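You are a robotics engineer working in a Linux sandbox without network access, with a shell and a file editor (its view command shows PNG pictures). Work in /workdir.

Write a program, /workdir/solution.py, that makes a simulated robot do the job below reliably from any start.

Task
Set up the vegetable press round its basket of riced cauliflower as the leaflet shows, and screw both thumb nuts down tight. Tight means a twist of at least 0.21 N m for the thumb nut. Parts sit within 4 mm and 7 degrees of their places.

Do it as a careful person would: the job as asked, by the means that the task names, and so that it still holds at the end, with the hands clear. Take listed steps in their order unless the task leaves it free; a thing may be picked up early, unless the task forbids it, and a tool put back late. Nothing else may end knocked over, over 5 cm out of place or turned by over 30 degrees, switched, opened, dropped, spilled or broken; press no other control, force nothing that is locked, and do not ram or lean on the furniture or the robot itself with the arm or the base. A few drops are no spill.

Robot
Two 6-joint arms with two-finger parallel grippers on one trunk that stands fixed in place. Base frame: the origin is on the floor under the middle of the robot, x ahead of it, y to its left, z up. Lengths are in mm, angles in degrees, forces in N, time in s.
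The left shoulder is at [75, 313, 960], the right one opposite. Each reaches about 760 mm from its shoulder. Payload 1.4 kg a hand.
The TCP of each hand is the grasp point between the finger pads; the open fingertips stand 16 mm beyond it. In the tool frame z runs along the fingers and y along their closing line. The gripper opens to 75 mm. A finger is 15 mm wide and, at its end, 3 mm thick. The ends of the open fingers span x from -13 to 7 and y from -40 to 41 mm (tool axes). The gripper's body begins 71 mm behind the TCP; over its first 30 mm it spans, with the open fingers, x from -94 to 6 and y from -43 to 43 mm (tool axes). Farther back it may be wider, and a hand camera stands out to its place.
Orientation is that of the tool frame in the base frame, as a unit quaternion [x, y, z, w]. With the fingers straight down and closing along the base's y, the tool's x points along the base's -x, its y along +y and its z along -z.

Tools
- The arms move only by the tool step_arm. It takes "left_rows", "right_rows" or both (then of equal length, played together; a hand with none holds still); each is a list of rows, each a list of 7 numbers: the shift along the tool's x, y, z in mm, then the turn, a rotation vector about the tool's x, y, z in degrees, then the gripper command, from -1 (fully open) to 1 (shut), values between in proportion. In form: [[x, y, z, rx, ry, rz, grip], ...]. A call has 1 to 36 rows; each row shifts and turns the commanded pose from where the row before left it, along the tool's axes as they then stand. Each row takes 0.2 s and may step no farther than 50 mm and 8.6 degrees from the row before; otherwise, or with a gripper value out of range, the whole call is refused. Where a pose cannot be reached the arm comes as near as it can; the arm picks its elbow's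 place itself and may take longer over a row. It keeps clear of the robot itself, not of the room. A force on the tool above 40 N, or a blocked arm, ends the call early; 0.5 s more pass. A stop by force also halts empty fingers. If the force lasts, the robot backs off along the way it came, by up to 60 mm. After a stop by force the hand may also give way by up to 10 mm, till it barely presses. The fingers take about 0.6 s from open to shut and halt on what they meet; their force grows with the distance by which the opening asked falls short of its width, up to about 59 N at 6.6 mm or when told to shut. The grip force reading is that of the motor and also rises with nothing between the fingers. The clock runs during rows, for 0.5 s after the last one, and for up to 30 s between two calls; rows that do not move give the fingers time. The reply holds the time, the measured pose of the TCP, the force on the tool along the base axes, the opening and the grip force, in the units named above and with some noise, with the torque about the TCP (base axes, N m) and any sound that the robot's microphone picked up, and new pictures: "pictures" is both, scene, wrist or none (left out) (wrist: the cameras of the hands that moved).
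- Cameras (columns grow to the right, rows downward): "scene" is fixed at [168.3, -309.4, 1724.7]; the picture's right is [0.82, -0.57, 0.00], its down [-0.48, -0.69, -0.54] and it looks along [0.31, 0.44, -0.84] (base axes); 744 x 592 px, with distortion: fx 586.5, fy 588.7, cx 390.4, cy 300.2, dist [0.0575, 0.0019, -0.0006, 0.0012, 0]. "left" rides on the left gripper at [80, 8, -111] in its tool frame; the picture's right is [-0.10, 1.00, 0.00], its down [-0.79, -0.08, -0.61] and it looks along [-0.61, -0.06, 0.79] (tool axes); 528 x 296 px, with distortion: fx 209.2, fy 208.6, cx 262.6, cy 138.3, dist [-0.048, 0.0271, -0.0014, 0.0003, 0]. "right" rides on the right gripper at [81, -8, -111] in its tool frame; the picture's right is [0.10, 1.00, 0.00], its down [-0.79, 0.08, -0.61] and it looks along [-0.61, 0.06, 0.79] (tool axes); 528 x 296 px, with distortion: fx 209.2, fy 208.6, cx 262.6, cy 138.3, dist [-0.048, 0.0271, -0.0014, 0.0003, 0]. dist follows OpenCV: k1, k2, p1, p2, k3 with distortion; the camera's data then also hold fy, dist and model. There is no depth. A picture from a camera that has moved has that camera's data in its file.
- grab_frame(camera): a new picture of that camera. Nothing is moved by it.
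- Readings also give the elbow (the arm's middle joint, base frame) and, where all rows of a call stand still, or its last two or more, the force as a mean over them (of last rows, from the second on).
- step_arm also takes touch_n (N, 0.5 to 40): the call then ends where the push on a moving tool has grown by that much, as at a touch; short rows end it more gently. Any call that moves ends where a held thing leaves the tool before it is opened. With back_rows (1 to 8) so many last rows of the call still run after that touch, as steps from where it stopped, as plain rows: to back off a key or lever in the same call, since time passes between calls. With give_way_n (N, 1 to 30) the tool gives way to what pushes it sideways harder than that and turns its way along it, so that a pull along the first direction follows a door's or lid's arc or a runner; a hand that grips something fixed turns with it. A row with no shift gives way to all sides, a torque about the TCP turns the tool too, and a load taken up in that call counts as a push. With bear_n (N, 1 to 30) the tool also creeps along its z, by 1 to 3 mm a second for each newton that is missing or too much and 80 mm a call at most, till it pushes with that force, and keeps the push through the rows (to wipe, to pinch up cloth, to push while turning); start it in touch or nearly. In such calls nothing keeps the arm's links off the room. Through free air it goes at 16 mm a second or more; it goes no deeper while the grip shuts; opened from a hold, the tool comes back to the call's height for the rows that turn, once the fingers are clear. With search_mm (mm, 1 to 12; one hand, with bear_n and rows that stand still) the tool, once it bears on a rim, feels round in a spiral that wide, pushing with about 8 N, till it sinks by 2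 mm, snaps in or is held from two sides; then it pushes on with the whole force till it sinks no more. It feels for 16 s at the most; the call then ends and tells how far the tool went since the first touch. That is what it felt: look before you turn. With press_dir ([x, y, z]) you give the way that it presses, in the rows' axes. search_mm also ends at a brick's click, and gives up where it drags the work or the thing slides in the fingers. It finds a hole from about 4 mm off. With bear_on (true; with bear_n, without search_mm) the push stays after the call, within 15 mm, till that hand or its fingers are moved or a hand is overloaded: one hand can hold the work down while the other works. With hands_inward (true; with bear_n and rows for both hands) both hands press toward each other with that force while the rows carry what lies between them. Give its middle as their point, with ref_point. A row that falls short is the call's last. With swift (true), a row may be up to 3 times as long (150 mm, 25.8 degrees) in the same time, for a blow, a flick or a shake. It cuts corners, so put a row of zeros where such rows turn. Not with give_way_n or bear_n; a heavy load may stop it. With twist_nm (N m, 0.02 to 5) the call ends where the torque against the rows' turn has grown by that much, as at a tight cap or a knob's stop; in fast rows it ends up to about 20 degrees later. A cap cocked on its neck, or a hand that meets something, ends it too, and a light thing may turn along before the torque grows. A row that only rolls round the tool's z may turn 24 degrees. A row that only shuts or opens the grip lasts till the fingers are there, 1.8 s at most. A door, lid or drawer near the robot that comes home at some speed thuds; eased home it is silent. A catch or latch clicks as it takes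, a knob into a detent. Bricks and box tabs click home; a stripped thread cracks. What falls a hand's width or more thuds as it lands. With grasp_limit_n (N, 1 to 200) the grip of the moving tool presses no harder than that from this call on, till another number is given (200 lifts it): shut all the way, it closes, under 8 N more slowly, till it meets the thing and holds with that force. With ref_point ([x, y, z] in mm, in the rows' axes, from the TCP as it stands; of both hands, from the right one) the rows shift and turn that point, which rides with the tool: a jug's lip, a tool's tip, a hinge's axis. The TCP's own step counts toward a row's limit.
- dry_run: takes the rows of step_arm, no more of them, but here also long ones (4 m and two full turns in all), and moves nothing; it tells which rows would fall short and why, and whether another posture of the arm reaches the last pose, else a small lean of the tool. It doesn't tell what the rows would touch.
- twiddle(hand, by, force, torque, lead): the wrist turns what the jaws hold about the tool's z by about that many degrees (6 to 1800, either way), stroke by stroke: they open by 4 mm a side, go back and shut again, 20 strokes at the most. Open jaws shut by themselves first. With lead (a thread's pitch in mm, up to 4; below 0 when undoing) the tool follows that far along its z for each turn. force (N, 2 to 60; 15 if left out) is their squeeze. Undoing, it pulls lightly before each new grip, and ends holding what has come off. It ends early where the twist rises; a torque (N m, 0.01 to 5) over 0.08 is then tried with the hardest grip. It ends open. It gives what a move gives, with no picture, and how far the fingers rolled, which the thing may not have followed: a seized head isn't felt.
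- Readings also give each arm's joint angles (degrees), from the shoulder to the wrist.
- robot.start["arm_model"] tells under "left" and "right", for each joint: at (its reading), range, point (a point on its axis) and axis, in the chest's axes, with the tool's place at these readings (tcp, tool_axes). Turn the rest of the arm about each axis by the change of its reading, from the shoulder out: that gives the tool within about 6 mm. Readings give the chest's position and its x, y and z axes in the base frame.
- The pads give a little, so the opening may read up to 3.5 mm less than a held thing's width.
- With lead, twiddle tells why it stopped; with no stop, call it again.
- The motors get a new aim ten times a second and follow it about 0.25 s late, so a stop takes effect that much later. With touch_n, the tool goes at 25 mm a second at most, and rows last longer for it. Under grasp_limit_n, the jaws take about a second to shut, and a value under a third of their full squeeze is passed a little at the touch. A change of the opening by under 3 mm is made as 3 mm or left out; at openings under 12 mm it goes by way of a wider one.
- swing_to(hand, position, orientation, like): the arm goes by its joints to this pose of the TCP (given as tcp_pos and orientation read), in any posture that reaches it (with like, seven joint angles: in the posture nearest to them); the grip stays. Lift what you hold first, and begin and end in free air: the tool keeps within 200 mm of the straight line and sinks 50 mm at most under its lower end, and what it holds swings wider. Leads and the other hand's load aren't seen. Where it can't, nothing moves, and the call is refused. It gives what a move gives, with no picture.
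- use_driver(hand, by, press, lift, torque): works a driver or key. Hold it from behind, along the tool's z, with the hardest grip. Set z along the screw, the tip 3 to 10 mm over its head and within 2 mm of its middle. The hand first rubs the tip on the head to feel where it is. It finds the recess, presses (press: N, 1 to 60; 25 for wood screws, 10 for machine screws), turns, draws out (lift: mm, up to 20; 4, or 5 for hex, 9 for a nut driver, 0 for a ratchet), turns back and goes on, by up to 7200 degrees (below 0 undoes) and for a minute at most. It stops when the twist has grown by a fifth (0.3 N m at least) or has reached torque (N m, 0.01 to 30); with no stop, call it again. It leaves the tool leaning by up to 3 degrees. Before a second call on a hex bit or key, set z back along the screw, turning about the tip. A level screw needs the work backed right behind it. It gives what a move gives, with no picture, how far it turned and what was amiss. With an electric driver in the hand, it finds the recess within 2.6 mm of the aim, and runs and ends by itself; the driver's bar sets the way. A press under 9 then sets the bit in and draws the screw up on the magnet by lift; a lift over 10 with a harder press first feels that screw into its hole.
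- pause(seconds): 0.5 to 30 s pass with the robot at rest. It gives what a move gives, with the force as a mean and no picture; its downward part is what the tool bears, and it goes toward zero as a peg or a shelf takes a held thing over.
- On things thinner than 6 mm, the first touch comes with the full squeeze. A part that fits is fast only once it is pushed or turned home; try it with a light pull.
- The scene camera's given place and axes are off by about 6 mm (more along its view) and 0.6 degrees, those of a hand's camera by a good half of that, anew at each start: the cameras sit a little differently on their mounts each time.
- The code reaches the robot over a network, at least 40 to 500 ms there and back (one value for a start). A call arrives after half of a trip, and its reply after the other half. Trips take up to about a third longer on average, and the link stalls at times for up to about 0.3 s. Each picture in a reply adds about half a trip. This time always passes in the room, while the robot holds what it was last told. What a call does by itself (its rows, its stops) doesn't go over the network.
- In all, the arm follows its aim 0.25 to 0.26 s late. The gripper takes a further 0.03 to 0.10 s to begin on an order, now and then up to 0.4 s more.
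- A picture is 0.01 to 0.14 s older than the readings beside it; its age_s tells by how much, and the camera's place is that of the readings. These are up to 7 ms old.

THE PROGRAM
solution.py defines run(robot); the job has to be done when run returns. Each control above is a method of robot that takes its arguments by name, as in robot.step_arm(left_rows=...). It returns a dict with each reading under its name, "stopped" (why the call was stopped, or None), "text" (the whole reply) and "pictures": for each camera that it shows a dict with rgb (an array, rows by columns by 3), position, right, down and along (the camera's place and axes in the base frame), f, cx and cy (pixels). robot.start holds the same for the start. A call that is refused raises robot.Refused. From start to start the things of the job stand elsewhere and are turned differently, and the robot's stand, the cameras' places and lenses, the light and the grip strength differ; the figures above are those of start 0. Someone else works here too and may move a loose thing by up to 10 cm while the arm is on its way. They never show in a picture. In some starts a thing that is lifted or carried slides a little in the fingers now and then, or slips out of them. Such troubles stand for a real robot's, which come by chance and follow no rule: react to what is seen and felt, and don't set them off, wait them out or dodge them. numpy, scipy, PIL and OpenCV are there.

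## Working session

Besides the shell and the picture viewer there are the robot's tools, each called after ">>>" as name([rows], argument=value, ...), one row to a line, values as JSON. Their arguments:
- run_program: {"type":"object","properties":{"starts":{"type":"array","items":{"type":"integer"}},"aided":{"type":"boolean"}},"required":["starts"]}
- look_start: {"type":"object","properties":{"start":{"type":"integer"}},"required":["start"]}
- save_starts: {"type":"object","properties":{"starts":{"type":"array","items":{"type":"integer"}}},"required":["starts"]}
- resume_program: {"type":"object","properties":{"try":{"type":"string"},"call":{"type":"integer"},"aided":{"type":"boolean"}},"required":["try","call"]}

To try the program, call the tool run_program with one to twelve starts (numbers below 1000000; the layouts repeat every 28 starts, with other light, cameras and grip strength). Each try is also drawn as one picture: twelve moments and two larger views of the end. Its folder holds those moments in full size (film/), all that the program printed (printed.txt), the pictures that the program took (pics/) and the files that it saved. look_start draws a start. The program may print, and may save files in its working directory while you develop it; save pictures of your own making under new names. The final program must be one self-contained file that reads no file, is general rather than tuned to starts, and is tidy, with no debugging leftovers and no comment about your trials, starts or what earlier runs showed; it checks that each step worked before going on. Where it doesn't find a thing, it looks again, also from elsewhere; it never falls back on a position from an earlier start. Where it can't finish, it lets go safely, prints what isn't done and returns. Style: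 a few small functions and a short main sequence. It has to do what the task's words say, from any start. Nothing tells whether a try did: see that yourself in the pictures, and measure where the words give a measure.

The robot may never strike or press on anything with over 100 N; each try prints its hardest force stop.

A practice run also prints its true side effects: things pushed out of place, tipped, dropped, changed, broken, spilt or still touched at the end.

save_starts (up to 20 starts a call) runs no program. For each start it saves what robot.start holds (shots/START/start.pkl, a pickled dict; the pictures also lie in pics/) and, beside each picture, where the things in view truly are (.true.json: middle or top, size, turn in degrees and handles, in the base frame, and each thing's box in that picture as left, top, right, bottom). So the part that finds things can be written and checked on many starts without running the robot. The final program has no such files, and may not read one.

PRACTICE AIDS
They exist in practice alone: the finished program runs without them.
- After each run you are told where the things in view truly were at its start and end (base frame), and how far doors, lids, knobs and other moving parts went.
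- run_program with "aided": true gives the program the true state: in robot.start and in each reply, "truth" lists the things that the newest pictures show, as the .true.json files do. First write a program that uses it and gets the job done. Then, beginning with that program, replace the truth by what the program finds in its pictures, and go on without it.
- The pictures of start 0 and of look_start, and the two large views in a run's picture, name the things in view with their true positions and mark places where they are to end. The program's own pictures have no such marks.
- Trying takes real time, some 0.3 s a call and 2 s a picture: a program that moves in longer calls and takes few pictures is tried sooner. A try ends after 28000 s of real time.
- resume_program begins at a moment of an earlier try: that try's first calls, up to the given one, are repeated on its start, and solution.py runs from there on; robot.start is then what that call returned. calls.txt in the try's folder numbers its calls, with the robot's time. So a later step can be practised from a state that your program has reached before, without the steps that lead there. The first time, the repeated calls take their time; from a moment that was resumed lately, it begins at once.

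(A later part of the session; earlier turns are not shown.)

View /workdir/v/a.png

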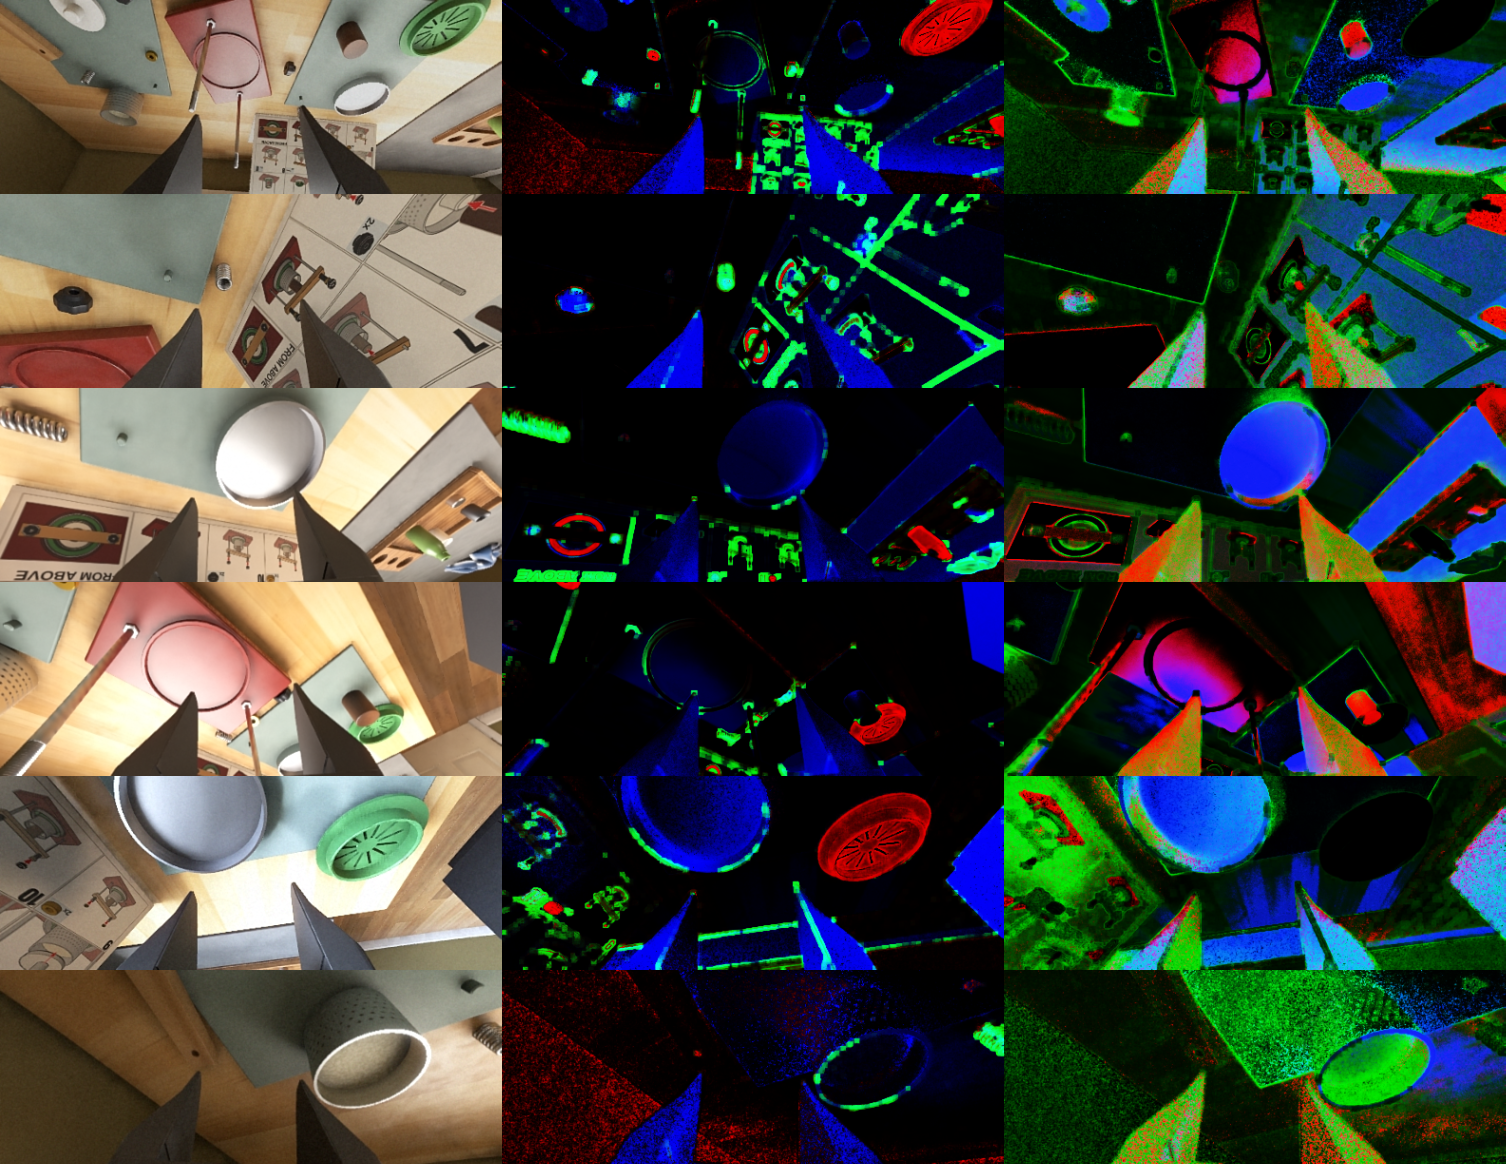

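```bash
cd /workdir && wc -l src/*.py main.txt && cat src/a_shapes.py src/b_arm.py
```

```text
  145 src/a_shapes.py
  259 src/b_arm.py
  375 src/c_sight.py
   96 src/c_spot.py
  195 src/d_bench.py
  106 src/e_plan.py
  269 src/f_work.py
   23 main.txt
 1468 total
"""Sets up the vegetable press as its leaflet shows and screws both thumb nuts down tight.

Lengths are in mm, angles in degrees; a pose is a 4 x 4 matrix in the base frame.
"""
from collections import namedtuple
from contextlib import suppress
from functools import cache, cached_property

import cv2
import numpy as np
from numpy.linalg import inv, norm
from scipy.spatial.distance import cdist
from scipy.spatial.transform import Rotation


class Failed(Exception):
    """A step did not work."""


# ---------------------------------------------------------------- poses

def frame(x=0, y=0, z=0, roll=0, pitch=0, yaw=0):
    """The pose with this place and these turns; arrays give an array of poses."""
    x, y, z, *turns = np.broadcast_arrays(x, y, z, roll, pitch, yaw)
    (a, b, c), (d, e, f) = np.cos(np.radians(turns)), np.sin(np.radians(turns))
    cells = [c * b, c * e * d - f * a, c * e * a + f * d, x,
             f * b, f * e * d + c * a, f * e * a - c * d, y,
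             -e, b * d, b * a, z, 0 * a, 0 * a, 0 * a, 0 * a + 1]
    return np.stack(cells, -1).reshape(x.shape + (4, 4))


def rigid(rotation, place):
    pose = np.zeros(np.shape(place)[:-1] + (4, 4))
    pose[..., :3, :3], pose[..., :3, 3], pose[..., 3, 3] = rotation, place, 1
    return pose


def carry(pose, points):
    """Points given in the pose's frame, in the frame around it."""
    return points @ np.swapaxes(pose[..., :3, :3], -1, -2) + pose[..., None, :3, 3]


def step_between(a, b):
    """Shift and rotation vector that lead from pose a to pose b, in a's axes."""
    change = inv(a) @ b
    return np.concatenate([change[..., :3, 3], Rotation.from_matrix(change[..., :3, :3]).as_rotvec(True)], -1)


def stepped(pose, step):
    return pose @ rigid(Rotation.from_rotvec(step[..., 3:], True).as_matrix(), step[..., :3])


def line(a, b, shift, turn):
    """Poses from a to b, no more than that shift and turn apart."""
    step = step_between(a, b)
    count = int(max(norm(step[:3]) / shift, norm(step[3:]) / turn)) + 1
    return stepped(a, np.linspace(0, 1, count + 1)[:, None] * step)


def combos(*ranges):
    return [grid.ravel() for grid in np.meshgrid(*ranges, indexing='ij')]


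def heading(vector):
    return np.degrees(np.arctan2(vector[..., 1], vector[..., 0]))


def lean(pose):
    return np.degrees(np.arccos(np.clip(pose[..., 2, 2], -1, 1)))


# ---------------------------------------------------------------- things

TABLE, ROD_TOP, ROD_X = 740, 235, 95
ROUNDING = 1.4  # the rounded top edges of the base and the boards show this much below their tops
Tube = namedtuple('Tube', 'radius low high bore x rings', defaults=(0, 0, 2))
Box = namedtuple('Box', 'half_x half_y low high')
SHAPES = {
    'base': [Box(123.3, 78.9, 5.3, 28.9), Tube(73.3, 28.9, 34.6, 71.2)] + [Tube(3.8, 35, ROD_TOP - 1, 0, x) for x in (ROD_X, -ROD_X)],
    'drip pan': [Tube(68, 0, 24, 64.5), Tube(64.5, 0, 4)],
    'drain grid': [Tube(50.2, 0, 24, 46), Tube(62.5, 3.3, 7)],
    'basket': [Tube(45, 0, 74, 42), Tube(42, 0, 49)],
    'press plate': [Tube(39.7, 3, 10.5), Tube(10.8, 10.5, 34)],
    'pusher block': [Tube(21, 0, 60)],
    'cross bar': [Box(116, 18, 0, 18)] + [Tube(4.8, 0, 18, 0, x) for x in (ROD_X, -ROD_X)],
    'spring': [Tube(8.5, 0, 36, 5.7, rings=4)],
    'collar': [Tube(11, 0, 9, 4.7)],
    'thumb nut': [Tube(8, 0, 9.5, 4), Tube(15.5, 9.5, 21, 4)],
    'board': [Box(157.2, 134.9, 1.6, 6.6)],
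    'leaflet': [Box(.5, 210, 0, 309)],
    'stand': [Box(174, 415, 800, 882), Box(105, 350, 882, 960)],
    'unseen parts': [Box(500, 900, 0, 85)],
    'wall': [Box(900, 100, 0, 2000)],
}


class Thing:
    """A known shape whose pose has its origin in the middle of its foot."""

    def __init__(self, name, pose):
        self.name, self.pose, self.shape = name, pose, SHAPES[name]
        self.height, self.radius = max(solid.high for solid in self.shape), max(solid[0] for solid in self.shape)
        self.size = norm([self.radius, self.height / 2, getattr(self.shape[0], 'half_y', 0)])
        self.viewing_distance = 170 + self.radius ** 2 / 120

    @property
    def middle(self):
        return self.pose[:3, 3] + self.pose[:3, 2] * self.height / 2

    @property
    def centred(self):
        return rigid(self.pose[:3, :3], self.middle)

    def distance(self, points):
        x, y, z = np.moveaxis((points - self.pose[:3, 3]) @ self.pose[:3, :3], -1, 0)
        least = np.inf
        for solid in self.shape:
            if isinstance(solid, Box):
                aside = corner(abs(x) - solid.half_x, abs(y) - solid.half_y)
            else:
                out = np.hypot(x - solid.x, y)
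                aside = np.maximum(out - solid.radius, solid.bore - out) if solid.bore else out - solid.radius
            least = np.minimum(least, corner(aside, np.maximum(solid.low - z, z - solid.high)))
        return least

    def skin(self):
        """Points on the top and the bottom of each solid, in the thing's own frame."""
        points = []
        for solid in self.shape:
            if isinstance(solid, Box):
                x, y = combos(np.linspace(-solid.half_x, solid.half_x, 20), [-solid.half_y, 0, solid.half_y])
            else:
                out, around = combos(np.arange(solid.radius, solid.bore, -22), np.linspace(0, 2 * np.pi, 4 + int(solid.radius / 3), False))
                x, y = solid.x + out * np.cos(around), out * np.sin(around)
            points += [np.c_[x, y, 0 * x + z] for z in (solid.low, solid.high)]
        return np.vstack(points)

    def nudged(self, values):
        """The pose after a shift and a turn about the thing's middle, in its own axes."""
        return stepped(self.centred, values) @ frame(z=-self.height / 2)


def corner(a, b):
    """Signed distance to a corner from the signed distances to its two faces."""
    return np.hypot(np.maximum(a, 0), np.maximum(b, 0)) + np.minimum(np.maximum(a, b), 0)


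# ---------------------------------------------------------------- the arms

UPPER, FORE, BEND, WRIST, HAND, ASIDE = 264, 252.3, 13.75, 73.8, 166.2, 43.9
LIMITS = np.array([[-148, 173], [-88, 118], [32, 165], [-88, 88], [2, 178], [-118, 118]])
LINK_WEIGHTS = [(11.8, 0, 132), (8.8, 0, 126), (7.8, 0, 50), (7.8, -35, -95)]  # N, at this x and z
SOFTNESS, SLACK = np.array([0, .06, .02, .5, .9, 0]), np.array([.11, .3, .04, .04, .1, 0])  # per N m; either way
FRICTION = np.array([.18, .2, .2, .27, .3, .35])  # how far each joint trails its command when it bears no weight
STIFFNESS = np.array([1.4, 1.4, 1.4, .22, .2, .2])  # N m for each degree that a joint is kept from its command
OPEN = 75
# Sections of a finger in tool axes: z, thickness, x of its back edge. Its front edge is straight.
BLADE = np.array([[15.8, 2.4, -4.7], [8, 3.9, -12.2], [0, 5.3, -18.7], [-10, 7, -25], [-20, 11, -31.5],
                  [-30, 15.2, -38], [-40, 19.4, -46], [-56, 24, -93]])
FRONT = 6.6
PAD = frame(1, 0, 12)
# Balls (x, y, z, radius) that cover the upper arm, the forearm, the wrist and the hand.
LINK_BALLS = [
    [[0, 0, z, 55] for z in (130, 200, 264)],
    [[0, 0, z, 50] for z in (70, 130, 190, 252)],
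    [[0, 0, 74, 45], [-40, 0, 74, 42], [-72, 0, 74, 42]],
    [[x, y, -84, 22] for x in (-80, -56, -32, -8) for y in (-30, 0, 30)] + [[-44, 0, z, 38] for z in (-115, -145)]
    + [[x, 0, -120, 13] for x in (0, 15, 30, 45, 60, 72)] + [[91, y, -124, 23] for y in (-6, 6)],
]


def links(side, joints):
    """Poses of the upper arm, the forearm, the wrist and the tool."""
    swing, shoulder, elbow, bend, tip, roll = np.moveaxis(joints, -1, 0)
    upper = frame(60, side * 300, 960, yaw=-side * swing) @ frame(20, pitch=shoulder)
    fore = upper @ frame(z=UPPER, pitch=elbow - BEND)
    wrist = fore @ frame(z=FORE, pitch=bend + BEND)
    hand = wrist @ frame(z=WRIST, roll=side * (90 - tip)) @ frame(yaw=-side * roll)
    return upper, fore, wrist, hand @ frame(ASIDE, 0, HAND)


def solve_joints(side, tool):
    """Joint angles for a tool pose."""
    wrist = (tool @ [-ASIDE, 0, -HAND, 1])[..., :3] - [60, side * 300, 960]
    axes = frame(yaw=-heading(wrist)) @ tool
    pitch = np.arctan2(axes[..., 0, 2], axes[..., 2, 2]) % (2 * np.pi)
    out = np.hypot(wrist[..., 0], wrist[..., 1]) - 20 - WRIST * np.sin(pitch)
    up = wrist[..., 2] - WRIST * np.cos(pitch)
    elbow = np.arccos(np.clip((out ** 2 + up ** 2 - UPPER ** 2 - FORE ** 2) / (2 * UPPER * FORE), -1, 1))
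    shoulder = np.arctan2(out, up) - np.arctan2(FORE * np.sin(elbow), UPPER + FORE * np.cos(elbow))
    angles = [-side * np.radians(heading(wrist)), shoulder, elbow, pitch - shoulder - elbow,
              side * np.arcsin(np.clip(axes[..., 1, 2], -1, 1)), -side * np.arctan2(axes[..., 1, 0], axes[..., 1, 1])]
    return np.degrees(np.stack(angles, -1)) + [0, 0, BEND, -BEND, 90, 0]


def finger_balls(width):
    balls = []
    for z, thickness, back in BLADE:
        radius = thickness / 2
        for x in np.linspace(FRONT - radius, back + radius, int((FRONT - back) / (4 + radius)) + 1):
            balls += [[x, side * (width / 2 + radius), min(z, BLADE[0, 0] - radius), radius * 1.15] for side in (1, -1)]
    return np.array(balls)


def camera_pose(picture):
    return rigid(Rotation.from_matrix(np.c_[picture['right'], picture['down'], picture['along']]).as_matrix(), picture['position'])


def torques(side, joints, weights):
    """The torque that weights on the links put on each joint."""
    frames = links(side, joints[..., None, :] + np.eye(7, 6))
    energy = sum(weight * (pose @ [x, 0, z, 1])[..., 2] for pose, (weight, x, z) in zip(frames[-len(weights):], weights))
    return np.degrees(energy[..., 6:] - energy[..., :6]) / 1000


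def sag(side, joints, push):
    """How far each joint stands beyond its reading while the tool pushes down with that force."""
    torque = torques(side, joints, LINK_WEIGHTS) - torques(side, joints, [(push, 0, 12)])
    return torque * SOFTNESS + np.tanh(torque * 20) * SLACK


def stretch(joints):
    """How far the arm is stretched straight ahead, up to about 1: the elbow's reading may be further off there."""
    return (np.cos(np.radians(joints[..., 0])) * (151 - joints[..., 2]) - 88).clip(0) / 28


class Arm:
    """One arm: where its tool truly is, where it can go, and how it gets there."""

    def __init__(self, robot, name):
        self.robot, self.name, self.side = robot, name, 1 if name == 'left' else -1
        self.reply, self.opening, self.root = robot.start, OPEN, frame(60, self.side * 300, 960)
        self.read_mount = inv(self.read_pose) @ camera_pose(robot.start['pictures'][name])
        self.errors = np.zeros(19)  # of the joints' zeros, the root's pose, the camera's mount and the stretched elbow
        self.lag, self.aim, self.push, self.cast = np.zeros(6), self.motors, 0, 0
        self.other, self.engaged = None, False  # engaged: the fingers are round a part
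        self.load = self.hold = self.origin = None  # what it carries, that part's pose in the tool's frame, and where it lay

    def reading(self, key):
        return np.array(self.reply[f'{self.name}_{key}'])

    @property
    def read_pose(self):
        return rigid(Rotation.from_quat(self.reading('orientation')).as_matrix(), self.reading('tcp_pos'))

    @property
    def width(self):
        return float(self.reading('width'))

    @property
    def touching(self):
        force = self.reading('wrist_force')
        return force[2] > 4.5 or norm(force) > 10

    @property
    def motors(self):
        return solve_joints(self.side, self.read_pose)

    @property
    def joints(self):
        return self.motors + sag(self.side, self.motors, self.push) + self.lag

    @property
    def pose(self):
        return self.tool_pose(self.joints)

    @property
    def mount(self):
        return stepped(self.read_mount, self.errors[..., 12:18])

    @property
    def root_error(self):
        return stepped(self.root, self.errors[..., 6:12]) @ inv(self.root)

    def joint_errors(self, joints):
        return self.errors[..., :6] + (self.errors[..., 18] * stretch(joints))[..., None] * [0, 0, 1, 0, 0, 0]

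    def tool_pose(self, joints):
        return self.root_error @ links(self.side, joints + self.joint_errors(joints))[-1]

    def read_joints(self, poses):
        joints = solve_joints(self.side, inv(self.root_error) @ poses)
        return joints - self.joint_errors(joints - self.joint_errors(joints))

    def spare(self, poses):
        """Degrees left to the nearest joint limit; below 0 the pose is out of reach."""
        joints = self.read_joints(poses)
        return np.minimum(joints - LIMITS[:, 0], LIMITS[:, 1] - joints).min(-1)

    def balls(self, poses, width):
        """Middles and radii of the balls that cover the arm at these tool poses."""
        frames = links(self.side, solve_joints(self.side, poses))[:3] + (poses, poses)
        groups = [np.array(group) for group in LINK_BALLS] + [finger_balls(width)]
        middles = [carry(pose, group[:, :3]) for pose, group in zip(frames, groups)]
        return np.concatenate(middles, -2), np.vstack(groups)[:, 3]

    def distance(self, points):
        middles, radii = self.balls(self.pose, self.width)
        return (cdist(points.reshape(-1, 3), middles) - radii).min(1).reshape(points.shape[:-1]) - 15

    def gaps(self, poses, obstacles, width, load=None):
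        """At each pose, the room left to the joints, round the arm, and round the fingers with the points of their load."""
        gaps = np.repeat(6 * self.spare(poses)[..., None], 3, -1)
        within = gaps[..., 0] > -30
        if within.any():
            middles, radii = self.balls(poses[within], width)
            if load is not None:
                middles = np.concatenate([middles, carry(poses[within], load)], 1)
                radii = np.r_[radii, np.zeros(len(load))]
            room = np.min([middles[..., 2] - TABLE] + [obstacle.distance(middles) for obstacle in obstacles], 0) - radii
            gaps[within, 1:] = np.minimum.reduceat(room, [0, sum(map(len, LINK_BALLS))], 1)
        return gaps

    def route(self, goal, obstacles, count=500):
        """Poses to pass through on a free way to the goal; what is held stays as upright as it is."""
        ends, rng = np.array([self.pose, goal]), np.random.default_rng(0)
        load = carry(self.hold, self.load.skin()) if self.load else None
        end_gaps = self.gaps(ends, obstacles, self.width, load).clip([[-99], [-4]])

        def advance(a, b):
            """A free pose on the line from a to b, and whether it is b."""
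            poses = line(a, b, 10, 3)
            from_ends = cdist(poses[:, :3, 3], ends[:, :3, 3])[..., None]
            wanted = np.minimum(end_gaps - 2 + from_ends / 6, 16).min(1)
            free = (self.gaps(poses, obstacles, self.width, load) >= wanted).all(1)
            return poses[-1 if free.all() else int(.7 * free.argmin())], free.all()

        # Two trees of ways grow from both ends towards ever wider detours until they meet.
        scale = np.linspace(0, 1, count) ** .3
        detours = stepped(ends[0], rng.uniform(-.5, 1.5, (count, 1)).clip(0, 1) * step_between(*ends))
        detours = detours if self.load else detours @ frame(pitch=scale * rng.normal(0, 30, count))
        detours[:, :3, :3] = (frame(yaw=scale * rng.normal(0, 35, count)) @ detours)[:, :3, :3]
        detours[:, :3, 3] += scale[:, None] * rng.normal([-50, 0, 150], [130, 130, 130], (count, 3))
        trees = [[[end]] for end in ends]
        for detour in detours[self.spare(detours) > 0]:
            met = True
            for tree in trees:
                way = tree[norm(step_between(np.array([way[-1] for way in tree]), detour) * [1, 1, 1, 3, 3, 3], axis=1).argmin()]
                stop, arrived = advance(way[-1], detour)
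                tree.append(way + [stop])
                met &= arrived
            if met:
                way, stops = trees[0][-1] + trees[1][-1][-2::-1], []
                while len(way) > 1:
                    way = way[next((k for k in range(len(way) - 1, 1, -1) if advance(way[0], way[k])[1]), 1):]
                    stops.append(way[0])
                return stops
        raise Failed(f'no free way for the {self.name} arm')

    def play(self, steps, **options):
        """Runs rows of shifts and turns at the present opening; returns why they stopped early, if they did."""
        rows = [[*map(float, step), 1 - 2 * float(self.opening) / OPEN] for step in steps]
        for first in range(0, len(rows), 36):
            before = self.joints[0]
            self.reply = self.robot.step_arm(**{f'{self.name}_rows': rows[first:first + 36]}, **options)
            self.lag[0] = np.clip(self.lag[0] + before - self.joints[0], -SLACK[0], SLACK[0])
            if self.reply['stopped']:
                return self.reply['stopped']

    def check_load(self):
        if part := self.load:
            part.pose = self.pose @ self.hold
            if self.width < GRIPS[part.name].width / 3:
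                self.load = None
                raise Failed(f'the {part.name} has slipped out of the fingers')

    def follow(self, stops, pace=40, push=None):
        """Moves in straight lines through the stops, in free air or else pushing down with the given force."""
        poses, self.push = [self.pose], push or 0
        for stop in stops:
            poses += list(line(poses[-1], stop, pace, 7.6)[1:])
        joints, lead, aims = self.read_joints(np.array(poses)), 0, [links(self.side, self.aim)[-1]]
        commands = joints - sag(self.side, joints, self.push) - self.lag + torques(self.side, joints, [(self.push, 0, 12)]) / STIFFNESS
        frictions = FRICTION + .08 * abs(torques(self.side, joints, LINK_WEIGHTS)) / STIFFNESS
        for change, command, friction in zip(np.diff(joints, axis=0), commands[1:], frictions[1:]):
            lead = np.clip(lead + 3 * change, -friction, friction)
            aims += list(line(aims[-1], links(self.side, command + lead)[-1], 49, 8.5)[1:])
        stopped = self.play(step_between(np.array(aims[:-1]), np.array(aims[1:])))
        self.aim = self.motors if stopped else command + lead
        if push is None and not self.touching:
            self.aim = self.aim.clip(self.motors - friction, self.motors + friction)
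        self.check_load()
        if stopped:
            raise Failed(f'the {self.name} arm has met something')

    def settle(self, goal, within=1.2):
        """Repeats a move until the tool is that near to the goal; if it meets something, it eases off."""
        for _ in range(8):
            miss = step_between(self.pose, goal)
            if norm(miss[:3]) < within and norm(miss[3:]) < within:
                break
            self.follow([goal])
            if self.touching:
                self.follow([frame(z=2) @ self.pose], push=0)
                break

    def set_opening(self, opening):
        if opening != self.opening:
            self.opening = opening
            self.play(np.zeros((1, 6)))

    def look(self):
        self.play(np.zeros((1, 6)), pictures='wrist')
        return View(self, self.reply['pictures'][self.name])
```

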